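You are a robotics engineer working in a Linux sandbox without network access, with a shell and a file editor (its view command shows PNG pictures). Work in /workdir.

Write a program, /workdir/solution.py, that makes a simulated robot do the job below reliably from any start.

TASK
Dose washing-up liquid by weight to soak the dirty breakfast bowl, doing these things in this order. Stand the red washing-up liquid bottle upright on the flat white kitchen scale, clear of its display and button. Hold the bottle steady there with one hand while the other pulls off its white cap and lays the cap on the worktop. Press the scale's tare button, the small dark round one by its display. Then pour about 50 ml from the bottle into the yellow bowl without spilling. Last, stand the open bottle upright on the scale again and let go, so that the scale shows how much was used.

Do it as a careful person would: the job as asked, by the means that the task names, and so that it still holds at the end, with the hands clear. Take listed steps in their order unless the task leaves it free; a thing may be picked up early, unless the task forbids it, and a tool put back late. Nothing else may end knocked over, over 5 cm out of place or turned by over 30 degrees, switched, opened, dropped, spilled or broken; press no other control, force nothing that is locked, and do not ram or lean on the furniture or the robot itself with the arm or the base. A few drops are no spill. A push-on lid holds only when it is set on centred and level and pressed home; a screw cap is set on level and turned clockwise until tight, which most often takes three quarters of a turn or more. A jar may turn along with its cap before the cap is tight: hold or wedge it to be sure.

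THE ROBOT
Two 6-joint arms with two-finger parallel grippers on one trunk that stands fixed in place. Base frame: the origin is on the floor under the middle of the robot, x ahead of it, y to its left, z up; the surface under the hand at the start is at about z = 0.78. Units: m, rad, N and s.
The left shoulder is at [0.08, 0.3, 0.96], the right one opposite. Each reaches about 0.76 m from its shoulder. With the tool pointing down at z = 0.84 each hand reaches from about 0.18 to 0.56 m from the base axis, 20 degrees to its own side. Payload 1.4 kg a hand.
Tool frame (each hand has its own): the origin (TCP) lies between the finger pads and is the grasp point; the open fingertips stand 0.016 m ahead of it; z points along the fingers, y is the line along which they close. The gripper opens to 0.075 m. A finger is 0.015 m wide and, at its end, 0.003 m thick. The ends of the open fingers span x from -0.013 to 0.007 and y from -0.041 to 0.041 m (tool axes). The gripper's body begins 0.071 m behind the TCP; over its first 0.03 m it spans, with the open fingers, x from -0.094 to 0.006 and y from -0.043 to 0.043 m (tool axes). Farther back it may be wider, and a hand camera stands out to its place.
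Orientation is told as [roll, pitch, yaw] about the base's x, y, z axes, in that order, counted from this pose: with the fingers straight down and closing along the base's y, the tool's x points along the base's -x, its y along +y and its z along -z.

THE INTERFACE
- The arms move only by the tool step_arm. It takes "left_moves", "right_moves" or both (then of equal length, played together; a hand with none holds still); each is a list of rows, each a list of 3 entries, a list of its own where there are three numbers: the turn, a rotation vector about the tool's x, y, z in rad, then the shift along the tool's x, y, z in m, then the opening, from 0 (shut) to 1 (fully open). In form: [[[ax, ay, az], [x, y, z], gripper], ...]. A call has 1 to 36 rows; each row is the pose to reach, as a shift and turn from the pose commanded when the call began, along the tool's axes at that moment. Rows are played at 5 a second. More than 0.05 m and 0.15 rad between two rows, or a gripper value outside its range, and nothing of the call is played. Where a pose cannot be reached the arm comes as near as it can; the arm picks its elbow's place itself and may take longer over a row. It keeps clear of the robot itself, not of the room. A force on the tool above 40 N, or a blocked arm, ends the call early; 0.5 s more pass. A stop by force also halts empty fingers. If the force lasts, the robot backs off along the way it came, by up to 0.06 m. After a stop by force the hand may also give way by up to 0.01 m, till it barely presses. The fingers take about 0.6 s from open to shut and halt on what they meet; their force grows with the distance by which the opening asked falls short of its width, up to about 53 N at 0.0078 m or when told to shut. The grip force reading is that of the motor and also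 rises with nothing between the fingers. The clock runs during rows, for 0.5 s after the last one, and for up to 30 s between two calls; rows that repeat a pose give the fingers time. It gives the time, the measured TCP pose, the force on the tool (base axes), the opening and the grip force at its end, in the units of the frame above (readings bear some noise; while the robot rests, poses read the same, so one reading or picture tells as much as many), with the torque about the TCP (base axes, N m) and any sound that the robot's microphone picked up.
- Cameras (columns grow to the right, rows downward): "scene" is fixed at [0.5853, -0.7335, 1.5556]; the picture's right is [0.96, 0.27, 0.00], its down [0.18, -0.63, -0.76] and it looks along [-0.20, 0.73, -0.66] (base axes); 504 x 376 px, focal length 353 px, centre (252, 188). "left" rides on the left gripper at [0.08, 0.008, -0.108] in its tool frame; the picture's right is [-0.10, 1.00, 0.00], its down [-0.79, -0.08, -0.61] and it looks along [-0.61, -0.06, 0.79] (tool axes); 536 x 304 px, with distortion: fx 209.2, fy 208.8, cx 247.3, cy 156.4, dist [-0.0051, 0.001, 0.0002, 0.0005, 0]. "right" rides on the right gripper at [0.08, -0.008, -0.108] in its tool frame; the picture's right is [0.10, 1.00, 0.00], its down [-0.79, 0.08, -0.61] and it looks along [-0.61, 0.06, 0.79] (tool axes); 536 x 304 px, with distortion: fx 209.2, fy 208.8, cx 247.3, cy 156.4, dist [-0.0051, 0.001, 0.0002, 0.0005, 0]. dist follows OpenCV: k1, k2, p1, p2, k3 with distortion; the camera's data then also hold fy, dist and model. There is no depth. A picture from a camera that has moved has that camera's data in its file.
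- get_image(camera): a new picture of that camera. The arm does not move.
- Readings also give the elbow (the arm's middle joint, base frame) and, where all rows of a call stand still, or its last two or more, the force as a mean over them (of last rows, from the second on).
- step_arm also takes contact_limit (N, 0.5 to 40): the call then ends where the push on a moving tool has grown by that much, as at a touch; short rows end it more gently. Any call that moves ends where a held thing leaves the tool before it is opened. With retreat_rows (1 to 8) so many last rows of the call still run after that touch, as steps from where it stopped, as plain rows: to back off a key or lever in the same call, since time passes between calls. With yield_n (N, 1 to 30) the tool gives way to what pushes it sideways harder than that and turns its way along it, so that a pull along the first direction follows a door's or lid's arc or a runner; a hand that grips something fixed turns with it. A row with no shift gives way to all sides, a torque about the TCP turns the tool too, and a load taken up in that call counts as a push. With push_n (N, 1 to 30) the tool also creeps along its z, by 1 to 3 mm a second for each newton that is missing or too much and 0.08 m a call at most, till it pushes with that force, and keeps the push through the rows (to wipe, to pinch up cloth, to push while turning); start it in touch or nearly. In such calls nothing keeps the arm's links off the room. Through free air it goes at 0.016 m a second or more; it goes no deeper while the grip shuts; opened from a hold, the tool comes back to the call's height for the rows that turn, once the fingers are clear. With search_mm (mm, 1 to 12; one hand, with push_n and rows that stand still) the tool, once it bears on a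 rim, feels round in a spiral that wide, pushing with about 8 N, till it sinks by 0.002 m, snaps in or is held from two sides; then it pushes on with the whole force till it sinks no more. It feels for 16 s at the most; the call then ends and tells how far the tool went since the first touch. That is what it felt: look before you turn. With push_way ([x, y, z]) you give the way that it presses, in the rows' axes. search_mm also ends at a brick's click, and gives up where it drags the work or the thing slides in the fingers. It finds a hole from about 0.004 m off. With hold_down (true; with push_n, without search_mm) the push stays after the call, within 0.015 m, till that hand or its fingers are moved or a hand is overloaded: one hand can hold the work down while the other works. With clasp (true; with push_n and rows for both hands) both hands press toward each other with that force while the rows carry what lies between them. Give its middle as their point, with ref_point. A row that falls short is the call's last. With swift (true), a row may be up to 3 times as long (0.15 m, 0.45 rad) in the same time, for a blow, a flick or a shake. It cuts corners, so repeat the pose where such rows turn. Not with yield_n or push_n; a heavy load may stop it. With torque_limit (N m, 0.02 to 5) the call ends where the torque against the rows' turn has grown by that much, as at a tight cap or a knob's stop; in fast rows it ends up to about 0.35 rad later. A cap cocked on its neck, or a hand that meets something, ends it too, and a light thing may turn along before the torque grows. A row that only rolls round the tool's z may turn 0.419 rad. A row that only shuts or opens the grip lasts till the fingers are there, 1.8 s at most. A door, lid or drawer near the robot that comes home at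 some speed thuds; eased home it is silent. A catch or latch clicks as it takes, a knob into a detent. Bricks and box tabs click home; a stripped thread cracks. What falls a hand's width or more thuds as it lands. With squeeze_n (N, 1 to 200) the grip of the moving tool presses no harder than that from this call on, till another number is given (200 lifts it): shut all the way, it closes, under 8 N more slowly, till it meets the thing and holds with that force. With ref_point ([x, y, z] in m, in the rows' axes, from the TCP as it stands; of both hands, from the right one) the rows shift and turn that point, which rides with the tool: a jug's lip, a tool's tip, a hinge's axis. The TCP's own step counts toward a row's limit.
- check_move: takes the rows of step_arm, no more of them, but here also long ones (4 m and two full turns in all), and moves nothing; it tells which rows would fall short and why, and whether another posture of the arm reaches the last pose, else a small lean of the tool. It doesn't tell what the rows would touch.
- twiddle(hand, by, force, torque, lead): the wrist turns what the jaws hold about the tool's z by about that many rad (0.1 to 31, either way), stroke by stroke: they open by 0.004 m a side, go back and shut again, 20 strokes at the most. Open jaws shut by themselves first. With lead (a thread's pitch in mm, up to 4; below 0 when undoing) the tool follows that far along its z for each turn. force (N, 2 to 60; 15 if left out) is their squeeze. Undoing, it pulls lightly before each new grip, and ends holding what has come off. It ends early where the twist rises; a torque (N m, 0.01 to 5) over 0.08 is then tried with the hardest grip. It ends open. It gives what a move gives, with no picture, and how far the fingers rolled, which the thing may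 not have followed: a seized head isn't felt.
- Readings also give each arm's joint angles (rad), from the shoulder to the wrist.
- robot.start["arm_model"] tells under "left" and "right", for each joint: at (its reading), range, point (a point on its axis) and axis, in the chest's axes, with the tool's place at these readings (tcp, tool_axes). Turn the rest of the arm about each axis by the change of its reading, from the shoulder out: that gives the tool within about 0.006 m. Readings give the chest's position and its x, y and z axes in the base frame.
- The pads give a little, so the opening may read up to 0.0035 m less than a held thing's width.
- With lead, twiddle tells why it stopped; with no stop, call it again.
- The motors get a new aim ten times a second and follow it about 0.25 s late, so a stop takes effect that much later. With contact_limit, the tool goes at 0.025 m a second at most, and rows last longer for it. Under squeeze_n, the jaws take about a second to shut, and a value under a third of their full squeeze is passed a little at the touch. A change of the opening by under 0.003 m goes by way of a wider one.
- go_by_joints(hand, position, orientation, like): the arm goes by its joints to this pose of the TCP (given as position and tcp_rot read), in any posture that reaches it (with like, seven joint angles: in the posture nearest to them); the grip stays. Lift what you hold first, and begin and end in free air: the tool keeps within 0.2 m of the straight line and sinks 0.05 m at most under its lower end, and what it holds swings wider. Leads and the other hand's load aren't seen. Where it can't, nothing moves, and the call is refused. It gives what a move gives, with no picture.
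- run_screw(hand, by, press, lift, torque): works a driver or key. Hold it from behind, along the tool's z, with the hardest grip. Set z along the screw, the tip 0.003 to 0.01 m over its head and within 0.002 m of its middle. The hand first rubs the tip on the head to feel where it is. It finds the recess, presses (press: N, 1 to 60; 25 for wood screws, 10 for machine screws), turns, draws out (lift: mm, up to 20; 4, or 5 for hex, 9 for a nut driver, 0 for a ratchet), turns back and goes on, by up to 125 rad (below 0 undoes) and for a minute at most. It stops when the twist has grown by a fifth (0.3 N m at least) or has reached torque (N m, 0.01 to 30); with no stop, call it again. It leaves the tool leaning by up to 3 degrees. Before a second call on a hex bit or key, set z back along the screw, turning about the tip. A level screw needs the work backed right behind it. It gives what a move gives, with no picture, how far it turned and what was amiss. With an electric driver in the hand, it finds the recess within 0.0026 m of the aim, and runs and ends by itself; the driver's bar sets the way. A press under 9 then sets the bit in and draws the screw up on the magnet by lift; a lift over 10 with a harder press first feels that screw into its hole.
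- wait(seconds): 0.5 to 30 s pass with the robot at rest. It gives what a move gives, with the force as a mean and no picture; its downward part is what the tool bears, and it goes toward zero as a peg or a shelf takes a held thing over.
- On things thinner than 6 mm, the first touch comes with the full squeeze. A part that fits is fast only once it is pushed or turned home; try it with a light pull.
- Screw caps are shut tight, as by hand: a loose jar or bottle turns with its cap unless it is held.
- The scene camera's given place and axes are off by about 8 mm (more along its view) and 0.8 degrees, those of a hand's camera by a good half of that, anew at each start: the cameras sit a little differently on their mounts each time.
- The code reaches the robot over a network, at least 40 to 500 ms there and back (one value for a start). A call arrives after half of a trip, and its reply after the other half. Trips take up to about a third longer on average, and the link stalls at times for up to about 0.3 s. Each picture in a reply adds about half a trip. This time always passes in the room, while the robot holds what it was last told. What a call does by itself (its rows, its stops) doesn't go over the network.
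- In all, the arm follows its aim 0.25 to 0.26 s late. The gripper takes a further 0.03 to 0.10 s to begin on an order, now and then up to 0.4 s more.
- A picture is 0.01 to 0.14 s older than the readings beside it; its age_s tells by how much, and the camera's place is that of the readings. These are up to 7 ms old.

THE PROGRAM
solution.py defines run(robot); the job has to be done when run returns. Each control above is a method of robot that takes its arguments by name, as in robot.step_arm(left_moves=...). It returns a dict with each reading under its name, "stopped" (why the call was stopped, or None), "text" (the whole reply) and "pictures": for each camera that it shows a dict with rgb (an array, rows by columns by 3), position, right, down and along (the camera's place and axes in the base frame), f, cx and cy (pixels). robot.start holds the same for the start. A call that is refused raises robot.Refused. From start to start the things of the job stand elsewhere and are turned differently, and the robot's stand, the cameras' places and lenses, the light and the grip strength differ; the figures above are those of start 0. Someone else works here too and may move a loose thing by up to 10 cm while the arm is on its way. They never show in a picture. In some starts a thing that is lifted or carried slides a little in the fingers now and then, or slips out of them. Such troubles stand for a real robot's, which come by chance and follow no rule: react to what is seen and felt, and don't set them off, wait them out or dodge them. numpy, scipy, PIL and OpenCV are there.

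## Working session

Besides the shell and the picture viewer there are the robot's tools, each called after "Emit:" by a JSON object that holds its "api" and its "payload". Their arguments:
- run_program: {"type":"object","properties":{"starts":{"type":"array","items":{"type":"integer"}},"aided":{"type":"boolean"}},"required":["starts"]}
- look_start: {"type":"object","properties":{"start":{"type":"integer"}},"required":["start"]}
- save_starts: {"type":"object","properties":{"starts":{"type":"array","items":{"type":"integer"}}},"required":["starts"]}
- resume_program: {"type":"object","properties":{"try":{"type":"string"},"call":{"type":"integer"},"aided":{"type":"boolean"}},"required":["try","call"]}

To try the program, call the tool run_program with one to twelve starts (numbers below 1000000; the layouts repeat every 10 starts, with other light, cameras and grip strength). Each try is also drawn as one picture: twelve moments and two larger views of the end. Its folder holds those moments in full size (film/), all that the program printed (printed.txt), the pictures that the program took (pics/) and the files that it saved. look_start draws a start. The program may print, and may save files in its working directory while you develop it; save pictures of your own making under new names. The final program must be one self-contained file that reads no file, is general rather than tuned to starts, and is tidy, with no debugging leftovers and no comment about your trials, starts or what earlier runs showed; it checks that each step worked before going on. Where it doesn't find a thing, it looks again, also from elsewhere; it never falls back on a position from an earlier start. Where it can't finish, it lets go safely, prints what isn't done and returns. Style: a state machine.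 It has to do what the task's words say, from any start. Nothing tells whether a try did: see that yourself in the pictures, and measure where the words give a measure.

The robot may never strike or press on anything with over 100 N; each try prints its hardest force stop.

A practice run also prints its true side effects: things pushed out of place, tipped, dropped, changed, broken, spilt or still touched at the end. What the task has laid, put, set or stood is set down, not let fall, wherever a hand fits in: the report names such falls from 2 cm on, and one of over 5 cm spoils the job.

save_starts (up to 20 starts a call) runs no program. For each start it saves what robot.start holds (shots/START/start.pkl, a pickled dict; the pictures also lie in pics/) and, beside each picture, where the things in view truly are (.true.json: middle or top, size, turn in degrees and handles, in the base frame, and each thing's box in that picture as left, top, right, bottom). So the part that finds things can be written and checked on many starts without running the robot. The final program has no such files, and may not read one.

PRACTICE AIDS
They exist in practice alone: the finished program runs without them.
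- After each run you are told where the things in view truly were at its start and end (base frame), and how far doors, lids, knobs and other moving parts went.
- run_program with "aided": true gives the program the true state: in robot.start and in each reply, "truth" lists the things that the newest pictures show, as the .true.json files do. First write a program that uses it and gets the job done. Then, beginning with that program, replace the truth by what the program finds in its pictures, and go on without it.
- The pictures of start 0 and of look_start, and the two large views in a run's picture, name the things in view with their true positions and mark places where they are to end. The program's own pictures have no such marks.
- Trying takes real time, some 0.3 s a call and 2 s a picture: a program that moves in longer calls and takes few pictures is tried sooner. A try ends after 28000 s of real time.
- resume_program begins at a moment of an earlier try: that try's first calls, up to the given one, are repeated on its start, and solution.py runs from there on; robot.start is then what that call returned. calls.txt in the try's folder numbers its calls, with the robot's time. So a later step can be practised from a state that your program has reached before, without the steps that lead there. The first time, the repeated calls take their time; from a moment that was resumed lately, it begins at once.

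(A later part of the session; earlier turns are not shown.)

View /workdir/dev/ov0.png

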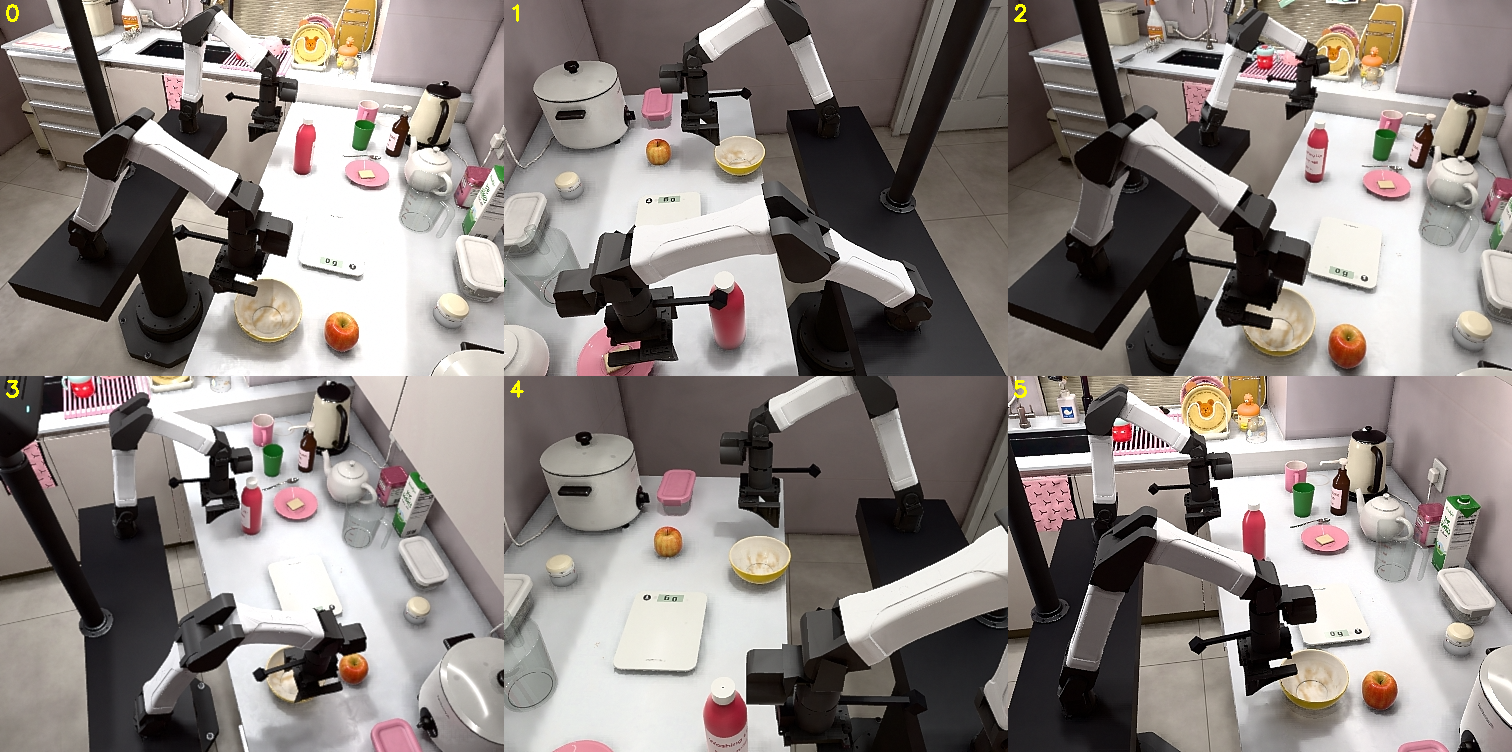

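View /workdir/dev/ov6.png

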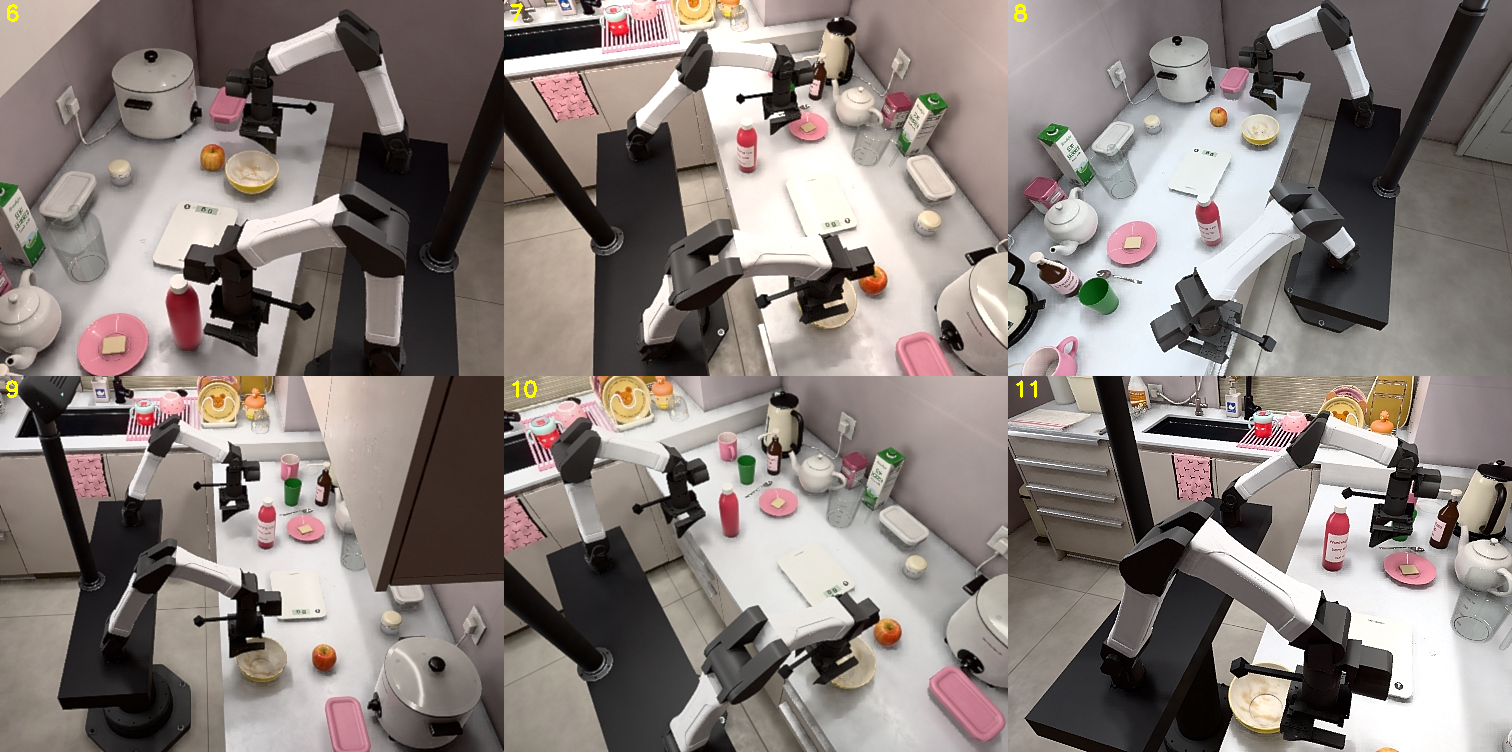

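View /workdir/dev/ov12.png

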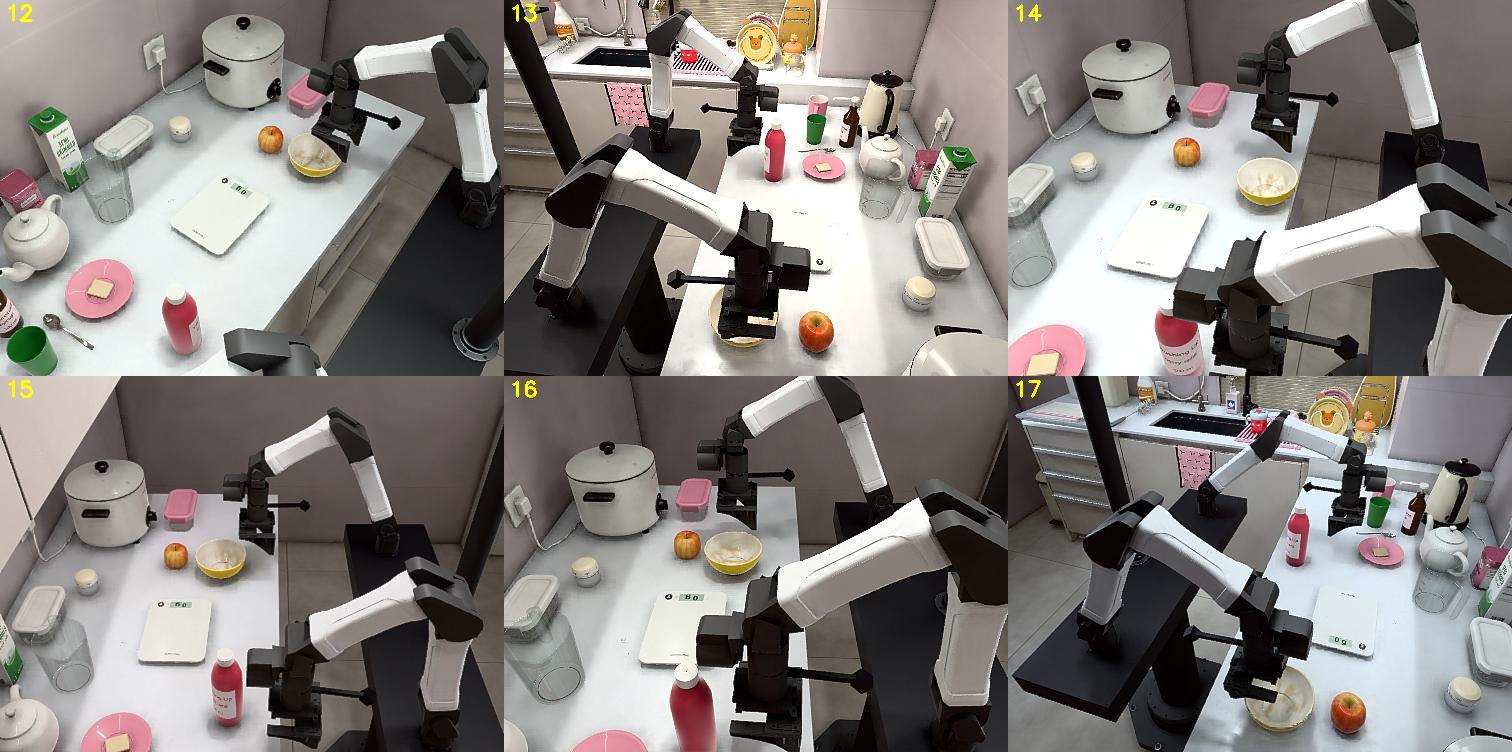

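```bash
cd /workdir && cat > dev/ov2.py <<'E'
import pickle, json, numpy as np, cv2
ims=[]
for s in [1,3,4,6,9]:
    d=pickle.load(open(f'shots/{s}/start.pkl','rb'))
    for c in ['left','right']:
        ims.append(d['pictures'][c]['rgb'])
for s in range(20):
    d=pickle.load(open(f'shots/{s}/start.pkl','rb'))
    print(s,[(c,d['pictures'][c]['rgb'].shape,d['pictures'][c]['f'],d['pictures'][c]['cx'],d['pictures'][c].get('dist')) for c in ['left','scene']], d['left_joint angles'])
cv2.imwrite('dev/a.png',np.vstack([np.hstack(ims[i:i+3]) for i in (0,3,6)])[:,:,::-1])
E
python3 dev/ov2.py
```

```text
0 [('left', (304, 536, 3), 209.2, 247.3, array([-0.0051,  0.001 ,  0.0002,  0.0005,  0.    ])), ('scene', (376, 504, 3), 352.8, 252.0, None)] [-0.005, 0.134, 0.0, 2.059, 0.939, 1.574, -0.005]
1 [('left', (304, 536, 3), 209.2, 247.3, array([-0.0051,  0.001 ,  0.0002,  0.0005,  0.    ])), ('scene', (376, 504, 3), 382.1, 252.0, None)] [-0.003, 0.904, 0.0, 0.888, 1.344, 1.576, 0.005]
2 [('left', (304, 536, 3), 209.2, 247.3, array([-0.0051,  0.001 ,  0.0002,  0.0005,  0.    ])), ('scene', (376, 504, 3), 362.4, 252.0, None)] [-0.817, 0.461, 0.0, 1.628, 1.045, 1.567, -0.813]
3 [('left', (304, 536, 3), 209.2, 247.3, array([-0.0051,  0.001 ,  0.0002,  0.0005,  0.    ])), ('scene', (376, 504, 3), 466.0, 252.0, None)] [0.003, 0.136, 0.0, 2.058, 0.939, 1.562, -0.005]
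4 [('left', (304, 536, 3), 209.2, 247.3, array([-0.0051,  0.001 ,  0.0002,  0.0005,  0.    ])), ('scene', (376, 504, 3), 434.2, 252.0, None)] [-0.009, 0.138, 0.0, 2.065, 0.935, 1.571, -0.005]
5 [('left', (304, 536, 3), 209.2, 247.3, array([-0.0051,  0.001 ,  0.0002,  0.0005,  0.    ])), ('scene', (376, 504, 3), 516.5, 252.0, None)] [-0.005, 0.138, 0.0, 2.065, 0.934, 1.564, -0.005]
6 [('left', (304, 536, 3), 209.2, 247.3, array([-0.0051,  0.001 ,  0.0002,  0.0005,  0.    ])), ('scene', (376, 504, 3), 516.5, 252.0, None)] [0.005, 0.136, 0.0, 2.061, 0.939, 1.58, -0.002]
7 [('left', (304, 536, 3), 209.2, 247.3, array([-0.0051,  0.001 ,  0.0002,  0.0005,  0.    ])), ('scene', (376, 504, 3), 339.5, 252.0, None)] [-0.003, 0.913, 0.0, 0.864, 1.358, 1.566, -0.005]
8 [('left', (304, 536, 3), 209.2, 247.3, array([-0.0051,  0.001 ,  0.0002,  0.0005,  0.    ])), ('scene', (376, 504, 3), 323.5, 252.0, None)] [-0.86, 0.454, 0.0, 1.641, 1.038, 1.567, -0.857]
9 [('left', (304, 536, 3), 209.2, 247.3, array([-0.0051,  0.001 ,  0.0002,  0.0005,  0.    ])), ('scene', (376, 504, 3), 516.5, 252.0, None)] [-0.005, 0.466, 0.0, 1.628, 1.045, 1.571, -0.005]
10 [('left', (304, 536, 3), 209.2, 247.3, array([-0.0051,  0.001 ,  0.0002,  0.0005,  0.    ])), ('scene', (376, 504, 3), 338.2, 252.0, None)] [-0.005, 0.138, 0.0, 2.063, 0.934, 1.574, -0.005]
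11 [('left', (304, 536, 3), 209.2, 247.3, array([-0.0051,  0.001 ,  0.0002,  0.0005,  0.    ])), ('scene', (376, 504, 3), 380.1, 252.0, None)] [-0.005, 0.909, 0.0, 0.885, 1.346, 1.576, -0.005]
12 [('left', (304, 536, 3), 209.2, 247.3, array([-0.0051,  0.001 ,  0.0002,  0.0005,  0.    ])), ('scene', (376, 504, 3), 484.6, 252.0, None)] [-0.817, 0.461, 0.0, 1.625, 1.049, 1.578, -0.813]
13 [('left', (304, 536, 3), 209.2, 247.3, array([-0.0051,  0.001 ,  0.0002,  0.0005,  0.    ])), ('scene', (376, 504, 3), 345.1, 252.0, None)] [-0.003, 0.136, 0.0, 2.061, 0.934, 1.56, -0.003]
14 [('left', (304, 536, 3), 209.2, 247.3, array([-0.0051,  0.001 ,  0.0002,  0.0005,  0.    ])), ('scene', (376, 504, 3), 436.9, 252.0, None)] [-0.009, 0.136, 0.0, 2.061, 0.941, 1.574, -0.003]
15 [('left', (304, 536, 3), 209.2, 247.3, array([-0.0051,  0.001 ,  0.0002,  0.0005,  0.    ])), ('scene', (376, 504, 3), 516.5, 252.0, None)] [0.005, 0.138, 0.0, 2.066, 0.937, 1.578, -0.005]
16 [('left', (304, 536, 3), 209.2, 247.3, array([-0.0051,  0.001 ,  0.0002,  0.0005,  0.    ])), ('scene', (376, 504, 3), 423.0, 252.0, None)] [0.007, 0.14, 0.0, 2.065, 0.934, 1.578, -0.002]
17 [('left', (304, 536, 3), 209.2, 247.3, array([-0.0051,  0.001 ,  0.0002,  0.0005,  0.    ])), ('scene', (376, 504, 3), 358.6, 252.0, None)] [0.0, 0.909, 0.0, 0.852, 1.37, 1.566, -0.005]
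18 [('left', (304, 536, 3), 209.2, 247.3, array([-0.0051,  0.001 ,  0.0002,  0.0005,  0.    ])), ('scene', (376, 504, 3), 516.5, 252.0, None)] [-0.86, 0.452, 0.0, 1.641, 1.04, 1.58, -0.859]
19 [('left', (304, 536, 3), 209.2, 247.3, array([-0.0051,  0.001 ,  0.0002,  0.0005,  0.    ])), ('scene', (376, 504, 3), 493.2, 252.0, None)] [-0.003, 0.468, 0.0, 1.627, 1.045, 1.56, -0.005]
```

View /workdir/dev/a.png

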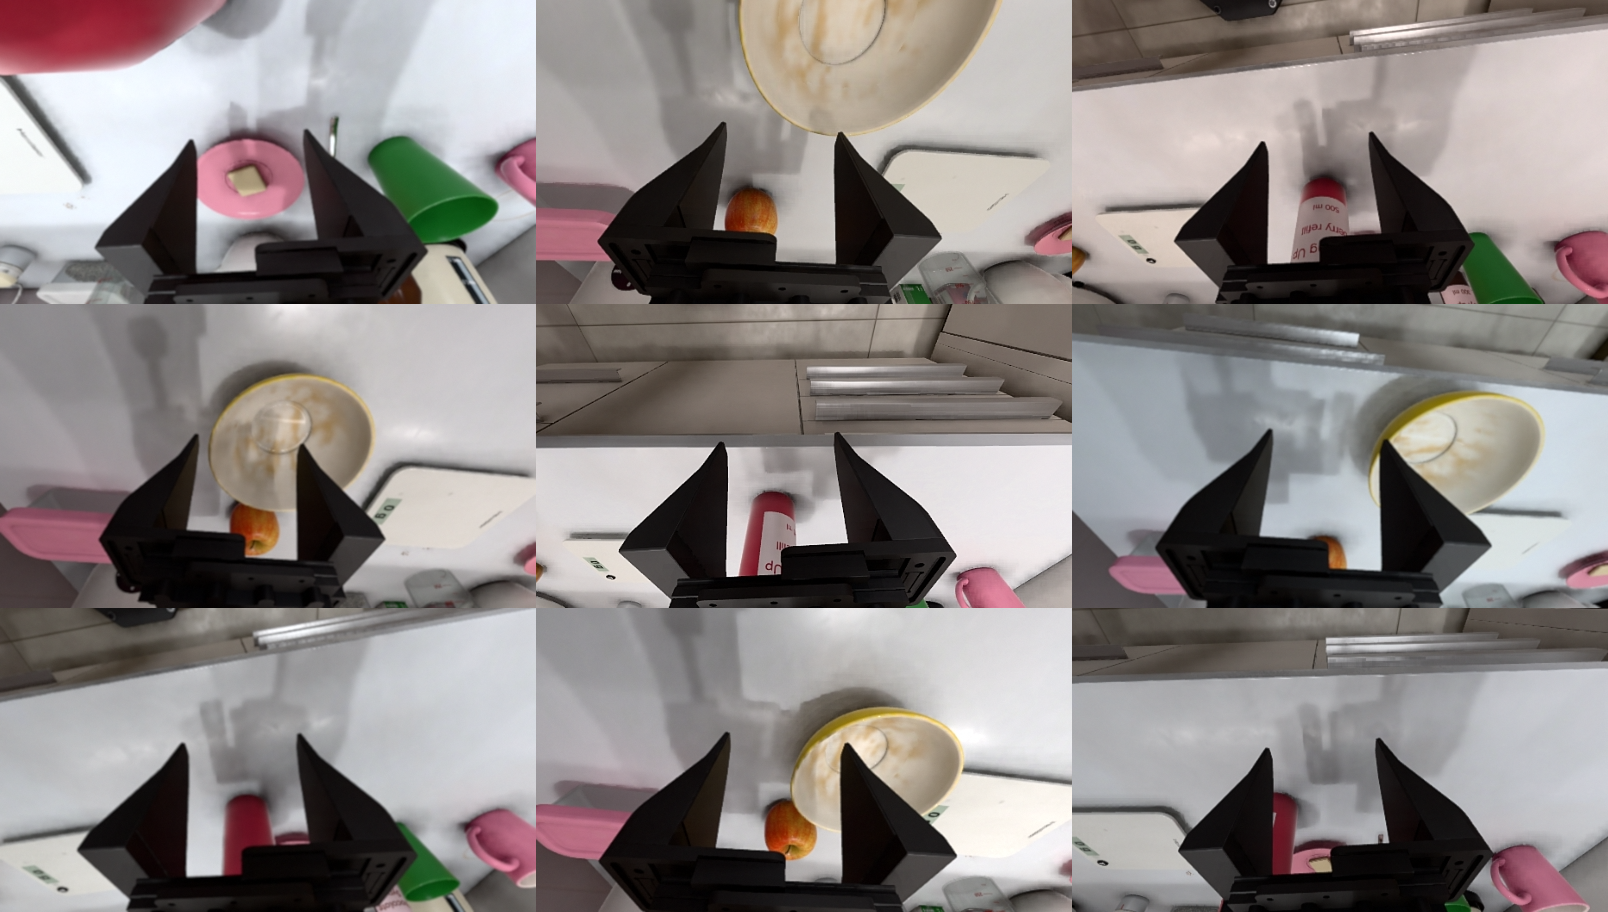

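```bash
cd /workdir && cat > dev/lib0.py <<'E'
import time, pickle
import numpy as np, cv2
from scipy.spatial.transform import Rotation as Rot
R0=np.diag([-1.,1.,-1.])
def rv(v): return Rot.from_rotvec(v).as_matrix()
def logr(R): return Rot.from_matrix(R).as_rotvec()
def rpy2R(a): return Rot.from_euler('xyz',a).as_matrix()@R0
def aim(yaw,dip,roll=0.):
    """tool z heading yaw, dip below horizontal, roll about tool z"""
    return rv([0,0,yaw])@rv([0,dip-np.pi/2,0])@R0@rv([0,0,roll])
class Kin:
    def __init__(s,m,chest):
        k=[0,1,3,4,5,6]
        s.at=np.array(m['at'])[k]; s.rng=np.array(m['range'])[k]
        s.pt=np.array(m['point'])[k]+chest; s.ax=np.array(m['axis'])[k]
        s.ax/=np.linalg.norm(s.ax,axis=1)[:,None]
        s.tcp=np.array(m['tcp'])+chest; s.R=Rot.from_matrix(np.array(m['tool_axes']).T).as_matrix()
    def fk(s,q):
        R=np.eye(3); t=np.zeros(3); P=[];A=[]
        for i in range(6):
            P.append(R@s.pt[i]+t); A.append(R@s.ax[i])
            Ri=cv2.Rodrigues(s.ax[i]*(q[i]-s.at[i]))[0]
            t=t+R@(s.pt[i]-Ri@s.pt[i]); R=R@Ri
        return R@s.tcp+t,R@s.R,np.array(P),np.array(A)
    def ik(s,p,R,q=None):
        q=s.at.copy() if q is None else np.array(q,float)
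        for it in range(60):
            pp,RR,P,A=s.fk(q)
            e=np.r_[p-pp,0.3*cv2.Rodrigues(R@RR.T)[0].ravel()]
            if np.linalg.norm(e)<2e-4: break
            J=np.vstack([np.cross(A,pp-P).T,0.3*A.T])
            dq=J.T@np.linalg.solve(J@J.T+1e-4*np.eye(6),e)
            dq*=min(1,0.4/np.abs(dq).max())
            q=np.clip(q+dq,s.rng[:,0],s.rng[:,1])
        return q,np.linalg.norm(e)
class Bot:
    def __init__(s,robot):
        s.r=robot; s.last=dict(robot.start); s.log=[]; s.n=0
        s.truth={}
        s.note('start',robot.start)
    def note(s,tag,rep):
        s.last.update({k:v for k,v in rep.items() if k not in('pictures',)})
        tr=rep.get('truth')
        if tr:
            for o in (tr['things'] if isinstance(tr,dict) and 'things' in tr else tr):
                if isinstance(o,dict): s.truth[o['name']]=o
        d=dict(rep); d['tag']=tag; d['state']={k:v for k,v in s.last.items() if k.startswith(('left_','right_'))}
        s.log.append(d); return rep
    def save(s): pickle.dump(s.log,open('log.pkl','wb'))
    def pose(s,h): return np.array(s.last[h+'_position']),rpy2R(s.last[h+'_tcp_rot'])
    def q(s,h): return np.array(s.last[h+'_joint angles'])[[0,1,3,4,5,6]]
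    def img(s,c,tag=''):
        return s.note('img '+c+' '+tag,s.r.get_image(camera=c))['pictures'][c]
    def rows(s,h,way,g,v=0.03,w=0.12):
        p0,Ra=s.pose(h); rows=[]; pp,RR=p0,Ra
        for p,R in way:
            p=np.array(p,float); d=logr(RR.T@R)
            n=int(max(1,np.ceil(np.linalg.norm(p-pp)/v),np.ceil(np.linalg.norm(d)/w)))
            for i in range(1,n+1):
                rows.append([logr(Ra.T@RR@rv(d*i/n)).tolist(),(Ra.T@(pp+(p-pp)*i/n-p0)).tolist(),g])
            pp,RR=p,R
        return rows
    def go(s,h,p,R,g,v=0.03,w=0.12,hold=0,**kw):
        rows=s.rows(h,[(p,R)],g,v,w); rows+=rows[-1:]*hold
        if len(rows)>36:
            s.note('go',s.r.step_arm(**{h+'_moves':rows[:30]},**kw)); return s.go(h,p,R,g,v,w,hold,**kw)
        rep=s.note('go',s.r.step_arm(**{h+'_moves':rows},**kw))
        s.show(h,p,R,rep); return rep
    def show(s,h,p,R,rep):
        pm,Rm=s.pose(h)
        print(f"t={rep['time_s']:.1f} {h} p",pm.round(4),'err mm',((pm-p)*1e3).round(1),'deg',np.degrees(logr(Rm@R.T)).round(1),'F',rep[h+'_contact_force'],'gap',rep[h+'_finger_gap'],rep[h+'_finger_force'],rep['stopped'] or '')
    def grip(s,h,g,n=1,**kw):
        p,R=s.pose(h)
        rep=s.note('grip',s.r.step_arm(**{h+'_moves':[[[0,0,0],[0,0,0],g]]*n},**kw)); s.show(h,p,R,rep); return rep
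D=np.radians
def run(robot):
    b=Bot(robot)
    try: main(b,robot)
    finally: b.save()
E
cat > dev/e1.py <<'E'
def main(b,robot):
    print([a for a in dir(robot) if not a.startswith('_')])
    print(type(robot.start['truth']), str(robot.start['truth'])[:600])
    B=np.array(b.truth['washing-up liquid bottle']['centre']); S=np.array(b.truth['kitchen scale']['centre'])
    for h in ('left','right'):
        p,R=b.pose(h); rep=b.go(h,p+[0,0,0.17],R,1)
    print(rep.keys()); print(rep['text'])
    rep=robot.check_move(left_moves=[[[0,0,0],[0,0,0.1],1],[[0,0,0],[-0.6,0,0.1],1]]); print(rep)
    rep=robot.get_image(camera='scene'); print(rep.keys()); print(rep['text'])
    yaw=np.arctan2(B[1]-0.3,B[0]-0.06); u=np.array([np.cos(yaw),np.sin(yaw),0])
    R=aim(yaw,D(20)); G=np.array([B[0],B[1],0.885])
    b.go('left',G-0.13*u+[0,0,0.17],R,1); b.img('left')
    b.go('left',G-0.13*u,R,1); b.go('left',G-0.13*u,R,1); b.img('left'); b.img('scene')
    b.go('left',G-0.07*u,R,1); b.go('left',G-0.07*u,R,1); b.go('left',G-0.07*u,R,1); b.img('left')
    T=S+[0.055,-0.086,0.012]
    yaw=np.arctan2(T[1]+0.3,T[0]-0.06); u=np.array([np.cos(yaw),np.sin(yaw),0])
    for dip,back,up in [(80,0.15,0.25),(70,0.05,0.15),(60,0.0,0.08),(60,0,0.04)]:
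        R=aim(yaw,D(dip)); p=T-back*u+[0,0,up]
        b.go('right',p,R,1); b.go('right',p,R,1); b.img('right')
    b.grip('right',0); b.img('right'); b.img('scene')
E
cat dev/lib0.py dev/e1.py > solution.py
```

```text
(no output)
```

Emit:
{"api": "run_program", "payload": {"starts": [4], "aided": true}}

```text
start 4: the program ran to its end; ended at 24 s after 29 calls; force stops 0; side effects: none; picture: runs/002_start4/film.png
truly, at the start (base frame, m): washing-up liquid bottle middle [0.476, 0.284, 0.885], turned -67.0 degrees; kitchen scale pan top [0.64, 0.028, 0.798], turned 0.0 degrees; kitchen scale tare button middle [0.695, -0.076, 0.799], slid to -0.0 (shut 0.0, open 0.002); breakfast bowl middle [0.436, -0.183, 0.814], turned 100.0 degrees; washing-up liquid cap middle [0.476, 0.284, 0.985], turned -67.0 degrees; apple middle [0.68, -0.27, 0.813], turned -90.0 degrees; lid middle [0.695, -0.51, 0.839], turned -90.0 degrees; food box middle [0.695, -0.51, 0.81], turned -90.0 degrees; top pan unit pan drawer middle [0.679, -0.42, 0.668], slid to 0.0 (shut 0.0, open 0.595); kitchen scale middle [0.64, 0.01, 0.789], turned 0.0 degrees; rice cooker heat dial middle [0.783, -0.45, 0.832], turned to 210.0 degrees (shut 210.0, open 0.0); tea bag middle [0.72, 0.345, 0.791]; saucer middle [0.72, 0.345, 0.79], turned -90.0 degrees
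truly, at the end (base frame, m): washing-up liquid bottle middle [0.476, 0.284, 0.885], turned -67.0 degrees; kitchen scale pan top [0.64, 0.028, 0.798], turned 0.0 degrees; kitchen scale tare button middle [0.695, -0.076, 0.799], slid to -0.0 (shut 0.0, open 0.002); breakfast bowl middle [0.436, -0.183, 0.814], turned 100.0 degrees; washing-up liquid cap middle [0.476, 0.284, 0.985], turned -67.0 degrees; apple middle [0.68, -0.27, 0.813], turned -90.0 degrees; kitchen scale middle [0.64, 0.01, 0.789], turned 0.0 degrees; tea bag middle [0.72, 0.345, 0.791]; saucer middle [0.72, 0.345, 0.79], turned -90.0 degrees; teaspoon middle [0.7, 0.455, 0.787], turned 6.0 degrees; rice cooker heat dial middle [0.783, -0.45, 0.832], turned to 210.0 degrees (shut 210.0, open 0.0); lid middle [0.695, -0.51, 0.839], turned -90.0 degrees; plastic cup middle [0.69, 0.53, 0.83], turned -90.0 degrees; food box middle [0.695, -0.51, 0.81], turned -90.0 degrees; dial middle [0.92, -0.15, 0.828], turned to 0.0 degrees (shut 0.0, open 355.0); kitchen timer middle [0.92, -0.15, 0.797], turned -90.0 degrees
truly, parts that move: kitchen scale tare button slides from 0 (shut) to 2 (open) mm: -0 at the start, -0 to -0 on the way, -0 at the end; top pan unit pan drawer slides from 0 (shut) to 595 (open) mm: 0 at the start, 0 to 0 on the way, 0 at the end; rice cooker heat dial turns from 210 (shut) to 0 (open) degrees: 210 at the start, 210 to 210 on the way, 210 at the end; dial turns from 0 (shut) to 355 (open) degrees: 0 at the start, 0 to 0 on the way, 0 at the end
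, {'name': 'washing-up liquid cap', 'centre': [0.476, 0.284, 0.985], 'size': [0.034, 0.034, 0.018], 'yaw': -67.0, 'tilt': 0, 'foot_top_z': [0.976, 0.994]}, {'name': 'apple', 'centre': [0.68, -0.27, 0.813], 'size': [0.075, 0.075, 0.065], 'yaw': -90.0, 'tilt': 0, 'foot_top_z': [0.78, 0.845]}, {'name': 'lid', 'centre': [0.695, -0.51, 0.839], 'size': [0.17, 0.098, 0.017], 'yaw': -90.0, 'tilt': 0, 'foot_top_z': [0.831, 0.848]}, {'name': 'food box', 'centre': [0.695, -0.51, 0.81], 'size': [0.162, 0.09, 0.061], 'yaw': -90.0, 'tilt': 0, 'foot_top_z': [0.78, 0.841]}], 'pictures': {}}
dict_keys(['stopped', 'text', 'taken', 'truth', 'pictures'])
taken
t=6.6 left p [0.3466 0.2887 1.0562] err mm [ 0.5 -0.3  1.2] deg [ 0.2  0.1 -0. ] F [1.3, -0.9, 3.9] gap 0.075 0.1 
t=8.9 left p [0.35   0.288  0.8988] err mm [ 3.9 -1.  13.8] deg [-0.1 -0.3 -0.2] F [1.5, 0.9, -1.6] gap 0.075 0.1 
t=9.7 left p [0.3493 0.2892 0.8961] err mm [ 3.2  0.2 11.1] deg [-0.1  0.1 -0.2] F [-2.3, -1.9, 0.5] gap 0.075 0.0 
t=11.2 left p [0.4028 0.2867 0.8818] err mm [-3.3  0.  -3.2] deg [0.1 0.8 0.1] F [-3.1, 1.7, 3.6] gap 0.075 0.2 
t=12.1 left p [0.4052 0.2866 0.8837] err mm [-0.9 -0.1 -1.3] deg [ 0.1  0.1 -0. ] F [-2.7, 1.5, 1.2] gap 0.075 0.0 
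t=12.9 left p [0.4064 0.2869 0.8847] err mm [ 0.3  0.2 -0.3] deg [-0.1 -0.   0.1] F [-2.4, -0.4, -2.2] gap 0.075 0.1 
t=14.0 right p [ 0.4052 -0.2911  1.0125] err mm [-148.3 -165.2  -38.5] deg [ -1.8   8.3 -17.8] F [-6.5, -0.7, -4.0] gap 0.0753 0.1 
t=14.8 right p [ 0.4093 -0.2844  1.0119] err mm [-144.2 -158.5  -39.1] deg [ -1.8   7.8 -17.1] F [-4.2, -1.2, -3.0] gap 0.0753 0.1 
t=16.5 right p [ 0.4744 -0.2335  0.9966] err mm [-173.4 -140.9   45.6] deg [ -2.6  12.4 -12.5] F [-7.0, -0.5, -3.6] gap 0.0753 0.2 
t=17.4 right p [ 0.4881 -0.2214  0.9915] err mm [-159.7 -128.8   40.5] deg [ -2.3  11.1 -11.4] F [-9.1, -1.7, -3.5] gap 0.0753 0.1 
t=18.8 right p [ 0.535  -0.189   0.9631] err mm [-160.  -113.    82.1] deg [-3.4 15.8 -9. ] F [1.9, 0.8, 0.5] gap 0.0753 0.0 
t=19.7 right p [ 0.541  -0.1847  0.9615] err mm [-154.  -108.7   80.5] deg [-3.  14.5 -8.7] F [-1.2, -1.0, 1.4] gap 0.0753 0.1 
t=20.8 right p [ 0.5462 -0.1796  0.9546] err mm [-148.8 -103.6  113.6] deg [-2.9 14.  -8.3] F [-3.5, -1.1, 0.1] gap 0.0753 0.1 
t=21.6 right p [ 0.551  -0.1751  0.9524] err mm [-144.   -99.1  111.4] deg [-2.7 13.1 -7.9] F [0.2, -0.5, 0.9] gap 0.0753 0.1 
t=23.1 right p [ 0.5504 -0.1753  0.9413] err mm [ -0.6  -0.2 -11.1] deg [-0.2  1.1  0.1] F [3.1, 1.2, 0.4] gap 0.0 43.4
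```

```bash
cd /workdir; ls runs runs/002_start4 runs/002_start4/*/; cut -c1-700 runs/002_start4/printed.txt | head -60; cat runs/002_start4/calls.txt | cut -c1-200 | head -40
```

```text
runs:
002_start4

runs/002_start4:
calls.txt
film
film.png
log.pkl
pics
printed.txt
solution.py

runs/002_start4/film/:
00_0s.png
01_4s.png
02_4s.png
03_9s.png
04_10s.png
05_10s.png
06_17s.png
07_17s.png
08_22s.png
09_23s.png
10_23s.png
11_24s.png

runs/002_start4/pics/:
000_left.json
000_left.png
000_right.json
000_right.png
000_scene.json
000_scene.png
004_scene.json
004_scene.png
006_left.json
006_left.png
010_left.json
010_left.png
011_scene.json
011_scene.png
015_left.json
015_left.png
018_right.json
018_right.png
022_right.json
022_right.png
025_right.json
025_right.png
029_right.json
029_right.png
031_right.json
031_right.png
032_scene.json
032_scene.png
['Refused', 'start']
<class 'list'> [{'name': 'washing-up liquid bottle', 'centre': [0.476, 0.284, 0.885], 'size': [0.066, 0.064, 0.21], 'yaw': -67.0, 'tilt': 0, 'foot_top_z': [0.78, 0.99]}, {'name': 'kitchen scale pan', 'top': [0.64, 0.028, 0.798], 'size': [0.146, 0.14], 'yaw': 0.0}, {'name': 'kitchen scale tare button', 'centre': [0.695, -0.076, 0.799], 'handles': [[0.695, -0.076, 0.801]], 'moves': 'slides', 'axis': [0.0, 0.0, -1.0], 'now': -0.0, 'shut_open': [0.0, 0.002]}, {'name': 'breakfast bowl', 'centre': [0.436, -0.183, 0.814], 'size': [0.15, 0.148, 0.068], 'yaw': 100.0, 'tilt': 0, 'foot_top_z': [0.78, 0.848]}, {'name': 
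t=1.8 left p [0.3055 0.3027 1.0343] err mm [ -0.7   0.5 -20.4] deg [ 0.  -0.2  0.1] F [-3.7, 0.2, -3.4] gap 0.075 0.0 
t=3.4 right p [ 0.3955 -0.3041  1.0073] err mm [ -1.1  -1.  -47.1] deg [ 0.   0.3 -0.1] F [5.4, -0.1, 0.2] gap 0.0753 0.0 
dict_keys(['stopped', 'text', 'time_s', 'left_position', 'left_tcp_rot', 'left_contact_force', 'left_wrist_torque', 'left_finger_gap', 'left_finger_force', 'left_joint angles', 'left_elbow', 'right_position', 'right_tcp_rot', 'right_contact_force', 'right_wrist_torque', 'right_finger_gap', 'right_finger_force', 'right_joint angles', 'right_elbow', 'right hand out of reach, approached as far as the arm can', "right joints allow a turn about the tool's z of", 'chest position', 'chest axes', 'truth', 'pictures'])
time_s: 3.4
left_position: [0.3056, 0.3027, 1.0344]
left_tcp_rot: [0.0, -0.007, 0.006]
left_contact_force: [-2.9, -0.1, -2.0]
left_wrist_torque: [0.02, -0.01, 0.04]
left_finger_gap: 0.075
left_finger_force: 0.0
left_joint angles: [-0.01, 0.08, 0.0, 1.524, 1.531, 1.571, -0.005]
left_elbow: [0.1023, 0.3013, 1.2204]
right_position: [0.3955, -0.3041, 1.0073]
right_tcp_rot: [-0.007, 0.005, -0.003]
right_contact_force: [5.4, -0.1, 0.2]
right_wrist_torque: [-0.04, 0.05, -0.01]
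right_finger_gap: 0.0753
right_finger_force: 0.0
right_joint angles: [-0.009, 0.443, 0.0, 1.173, 1.531, 1.578, -0.005]
right_elbow: [0.1922, -0.299, 1.1971]
right hand out of reach, approached as far as the arm can: row 5 (row 5: joint 4 at its end (1 is at the shoulder); short by 0.017 m and 0.0 rad)
right joints allow a turn about the tool's z of: [2.094, -2.094]
chest position: [-0.0001, 0.0001, 0.9599]
chest axes: [[1.0, 0.0, 0.0], [0.0, 1.0, 0.0], [0.0, 0.0, 1.0]]
{'stopped': None, 'text': 'left hand would fall short: row 2 (row 2: joint 4 at its end (1 is at the shoulder); short by 0.411 m and 0.0 rad; no clear posture reaches the last pose from here)', 'left hand would fall short': 'row 2 (row 2: joint 4 at its end (1 is at the shoulder); short by 0.411 m and 0.0 rad; no clear posture reaches the last pose from here)', 'truth': [{'name': 'washing-up liquid bottle', 'centre': [0.476, 0.284, 0.885], 'size': [0.066, 0.064, 0.21], 'yaw': -67.0, 'tilt': 0, 'foot_top_z': [0.78, 0.99]}, {'name': 'kitchen scale pan', 'top': [0.64, 0.028, 0.798], 'size': [0.146, 0.14], 'yaw': 0.0}, {'name': 'kitchen scale tare button', 'centre': [0.695, -0.076, 0.799], 'hand
dict_keys(['stopped', 'text', 'taken', 'truth', 'pictures'])
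taken
t=6.6 left p [0.3466 0.2887 1.0562] err mm [ 0.5 -0.3  1.2] deg [ 0.2  0.1 -0. ] F [1.3, -0.9, 3.9] gap 0.075 0.1 
t=8.9 left p [0.35   0.288  0.8988] err mm [ 3.9 -1.  13.8] deg [-0.1 -0.3 -0.2] F [1.5, 0.9, -1.6] gap 0.075 0.1 
t=9.7 left p [0.3493 0.2892 0.8961] err mm [ 3.2  0.2 11.1] deg [-0.1  0.1 -0.2] F [-2.3, -1.9, 0.5] gap 0.075 0.0 
t=11.2 left p [0.4028 0.2867 0.8818] err mm [-3.3  0.  -3.2] deg [0.1 0.8 0.1] F [-3.1, 1.7, 3.6] gap 0.075 0.2 
t=12.1 left p [0.4052 0.2866 0.8837] err mm [-0.9 -0.1 -1.3] deg [ 0.1  0.1 -0. ] F [-2.7, 1.5, 1.2] gap 0.075 0.0 
t=12.9 left p [0.4064 0.2869 0.8847] err mm [ 0.3  0.2 -0.3] deg [-0.1 -0.   0.1] F [-2.4, -0.4, -2.2] gap 0.075 0.1 
t=14.0 right p [ 0.4052 -0.2911  1.0125] err mm [-148.3 -165.2  -38.5] deg [ -1.8   8.3 -17.8] F [-6.5, -0.7, -4.0] gap 0.0753 0.1 
t=14.8 right p [ 0.4093 -0.2844  1.0119] err mm [-144.2 -158.5  -39.1] deg [ -1.8   7.8 -17.1] F [-4.2, -1.2, -3.0] gap 0.0753 0.1 
t=16.5 right p [ 0.4744 -0.2335  0.9966] err mm [-173.4 -140.9   45.6] deg [ -2.6  12.4 -12.5] F [-7.0, -0.5, -3.6] gap 0.0753 0.2 
t=17.4 right p [ 0.4881 -0.2214  0.9915] err mm [-159.7 -128.8   40.5] deg [ -2.3  11.1 -11.4] F [-9.1, -1.7, -3.5] gap 0.0753 0.1 
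t=18.8 right p [ 0.535  -0.189   0.9631] err mm [-160.  -113.    82.1] deg [-3.4 15.8 -9. ] F [1.9, 0.8, 0.5] gap 0.0753 0.0 
t=19.7 right p [ 0.541  -0.1847  0.9615] err mm [-154.  -108.7   80.5] deg [-3.  14.5 -8.7] F [-1.2, -1.0, 1.4] gap 0.0753 0.1 
t=20.8 right p [ 0.5462 -0.1796  0.9546] err mm [-148.8 -103.6  113.6] deg [-2.9 14.  -8.3] F [-3.5, -1.1, 0.1] gap 0.0753 0.1 
t=21.6 right p [ 0.551  -0.1751  0.9524] err mm [-144.   -99.1  111.4] deg [-2.7 13.1 -7.9] F [0.2, -0.5, 0.9] gap 0.0753 0.1 
t=23.1 right p [ 0.5504 -0.1753  0.9413] err mm [ -0.6  -0.2 -11.1] deg [-0.2  1.1  0.1] F [3.1, 1.2, 0.4] gap 0.0 43.4 
1 1.8 s step_arm
2 3.4 s step_arm
3 3.6 s check_move
4 3.7 s get_image
5 6.6 s step_arm
6 6.8 s get_image
7 8.9 s step_arm
8 9.7 s step_arm
9 9.9 s get_image
10 10.1 s get_image
11 11.2 s step_arm
12 12.1 s step_arm
13 12.9 s step_arm
14 13.1 s get_image
15 14.0 s step_arm
16 14.8 s step_arm
17 15.0 s get_image
18 16.5 s step_arm
19 17.4 s step_arm
20 17.5 s get_image
21 18.8 s step_arm
22 19.7 s step_arm
23 19.9 s get_image
24 20.8 s step_arm
25 21.6 s step_arm
26 21.8 s get_image
27 23.1 s step_arm
28 23.2 s get_image
29 23.4 s get_image
```

View /workdir/runs/002_start4/film.png

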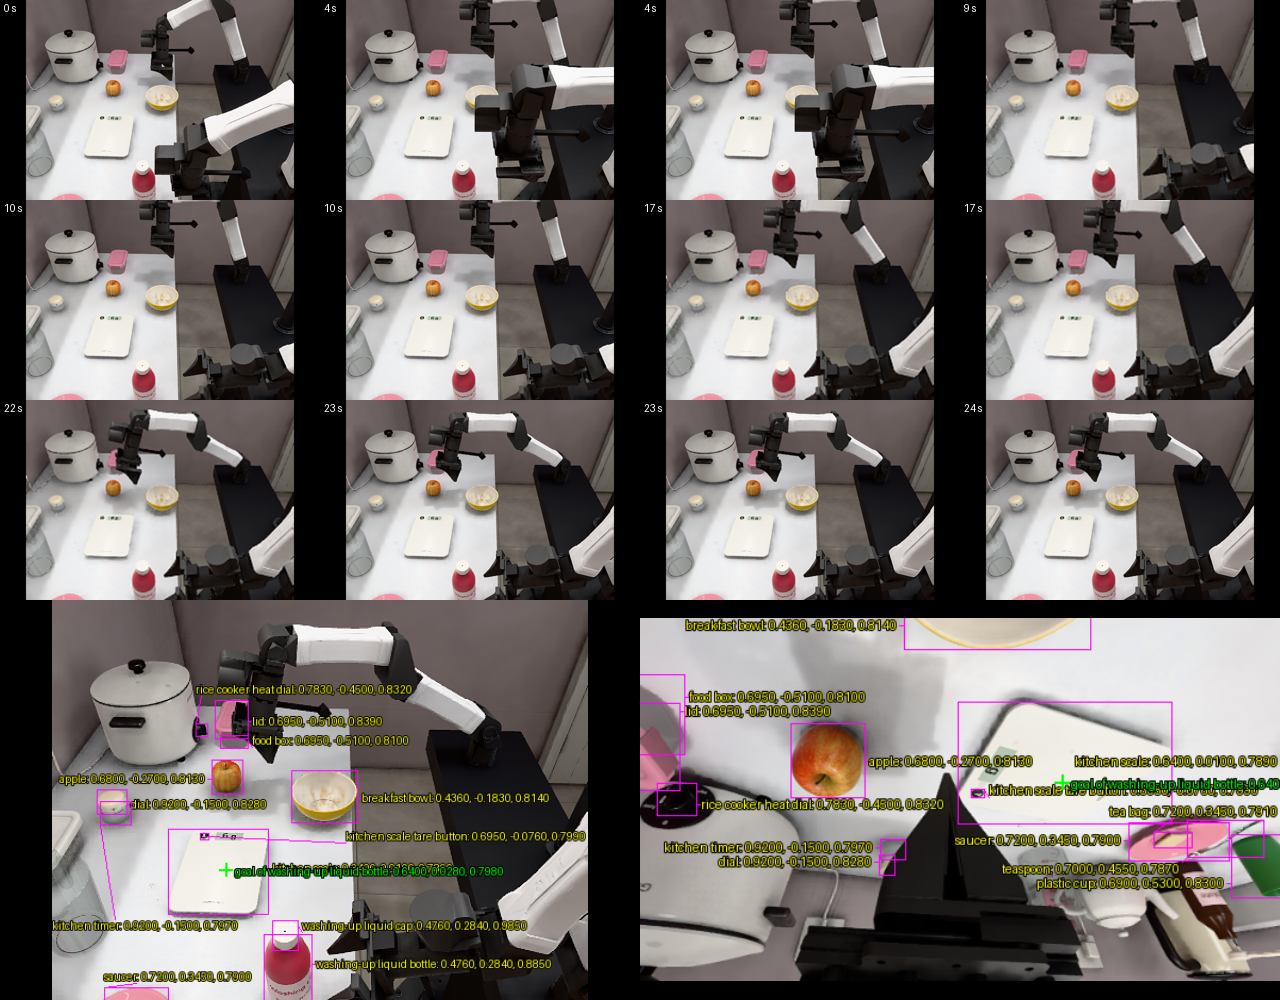

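```bash
cd /workdir && cat > dev/mont.py <<'E'
import sys, cv2, numpy as np, os
# usage: mont.py out cols scale files...
out,cols,sc=sys.argv[1],int(sys.argv[2]),float(sys.argv[3]); ims=[]
for f in sys.argv[4:]:
    im=cv2.imread(f); im=cv2.resize(im,None,fx=sc,fy=sc,interpolation=cv2.INTER_CUBIC if sc>1 else cv2.INTER_AREA)
    cv2.putText(im,os.path.basename(f)[:-4],(3,14),0,0.45,(255,0,0),1); ims.append(im)
H=max(i.shape[0] for i in ims); W=max(i.shape[1] for i in ims)
ims=[cv2.copyMakeBorder(i,0,H-i.shape[0],0,W-i.shape[1],cv2.BORDER_CONSTANT) for i in ims]
while len(ims)%cols: ims.append(np.zeros_like(ims[0]))
cv2.imwrite(out,np.vstack([np.hstack(ims[i:i+cols]) for i in range(0,len(ims),cols)]))
E
P=runs/002_start4/pics; python3 dev/mont.py dev/a.png 2 1.3 $P/006_left.png $P/010_left.png $P/015_left.png $P/029_right.png
python3 - <<'E'
import pickle
L=pickle.load(open('/workdir/runs/002_start4/log.pkl','rb'))
for d in L:
    ex=[(k,v) for k,v in d.items() if ' ' in k and 'joint angles' not in k and 'chest' not in k and 'allow' not in k]
    if ex: print(d['tag'],d.get('time_s'),ex, d.get('left_joint angles'), d.get('right_joint angles'))
E
```

```text
go 1.8 [('left hand out of reach, approached as far as the arm can', 'row 6 (row 6: joint 4 at its end (1 is at the shoulder); short by 0.02 m and 0.0 rad)')] [-0.01, 0.08, 0.0, 1.524, 1.531, 1.571, -0.007] [-0.005, 0.466, 0.0, 1.63, 1.044, 1.578, -0.005]
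go 3.4 [('right hand out of reach, approached as far as the arm can', 'row 5 (row 5: joint 4 at its end (1 is at the shoulder); short by 0.017 m and 0.0 rad)')] [-0.01, 0.08, 0.0, 1.524, 1.531, 1.571, -0.005] [-0.009, 0.443, 0.0, 1.173, 1.531, 1.578, -0.005]
go 8.9 [('left hand out of reach, approached as far as the arm can', 'row 6 (row 6: joint 3 at its end (1 is at the shoulder); short by 0.011 m and 0.0 rad)')] [0.038, -0.503, 0.0, 3.054, -0.637, 1.567, 0.0] [-0.007, 0.443, 0.0, 1.173, 1.531, 1.578, -0.005]
go 9.7 [('left hand out of reach, approached as far as the arm can', 'row 1 (row 1: joint 3 at its end (1 is at the shoulder); short by 0.014 m and 0.0 rad)')] [0.031, -0.492, 0.0, 3.056, -0.641, 1.56, -0.002] [-0.007, 0.443, 0.0, 1.173, 1.531, 1.578, -0.005]
go 14.0 [('right hand out of reach, approached as far as the arm can', 'row 1 (row 1: joint 4 at its end (1 is at the shoulder); short by 0.01 m and 0.017 rad)')] [0.042, -0.059, 0.0, 2.894, -0.915, 1.576, 0.003] [0.028, 0.461, 0.0, 1.121, 1.534, 1.576, 0.0]
go 14.8 [('right hand out of reach, approached as far as the arm can', 'row 1 (row 1: joint 4 at its end (1 is at the shoulder); short by 0.02 m and 0.035 rad)')] [0.042, -0.059, 0.0, 2.894, -0.915, 1.576, 0.003] [0.047, 0.471, 0.0, 1.105, 1.531, 1.576, 0.007]
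go 16.5 [('right hand out of reach, approached as far as the arm can', 'row 4 (row 4: joint 4 at its end (1 is at the shoulder); short by 0.029 m and 0.035 rad)')] [0.042, -0.059, 0.0, 2.892, -0.915, 1.576, 0.003] [0.155, 0.716, 0.0, 0.766, 1.529, 1.571, 0.035]
go 17.4 [('right hand out of reach, approached as far as the arm can', 'row 1 (row 1: joint 4 at its end (1 is at the shoulder); short by 0.011 m and 0.017 rad)')] [0.042, -0.059, 0.0, 2.892, -0.915, 1.576, 0.003] [0.178, 0.78, 0.0, 0.675, 1.534, 1.571, 0.04]
go 18.8 [('right hand out of reach, approached as far as the arm can', 'row 3 (row 3: joint 4 at its end (1 is at the shoulder); short by 0.02 m and 0.017 rad)')] [0.042, -0.059, 0.0, 2.892, -0.916, 1.576, 0.003] [0.225, 1.021, 0.0, 0.342, 1.534, 1.569, 0.047]
go 19.7 [('right hand out of reach, approached as far as the arm can', 'row 1 (row 1: joint 4 at its end (1 is at the shoulder); short by 0.018 m and 0.017 rad)')] [0.042, -0.059, 0.0, 2.892, -0.916, 1.576, 0.003] [0.23, 1.037, 0.0, 0.319, 1.52, 1.567, 0.047]
go 20.8 [('right hand out of reach, approached as far as the arm can', 'row 1 (row 1: joint 4 at its end (1 is at the shoulder); short by 0.02 m and 0.017 rad)')] [0.042, -0.059, 0.0, 2.892, -0.916, 1.576, 0.003] [0.237, 1.061, 0.0, 0.304, 1.503, 1.569, 0.047]
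go 21.6 [('right hand out of reach, approached as far as the arm can', "row 1 (row 1: the arm can't take that pose from this posture; short by 0.018 m and 0.017 rad)")] [0.042, -0.059, 0.0, 2.892, -0.916, 1.576, 0.003] [0.244, 1.068, 0.0, 0.3, 1.48, 1.569, 0.047]
grip 23.1 [('left_mean force', [-1.47, 0.54, -0.14]), ('right_mean force', [3.61, 0.51, 0.04])] [0.042, -0.059, 0.0, 2.892, -0.916, 1.576, 0.003] [0.244, 1.052, 0.0, 0.377, 1.438, 1.567, 0.045]
```

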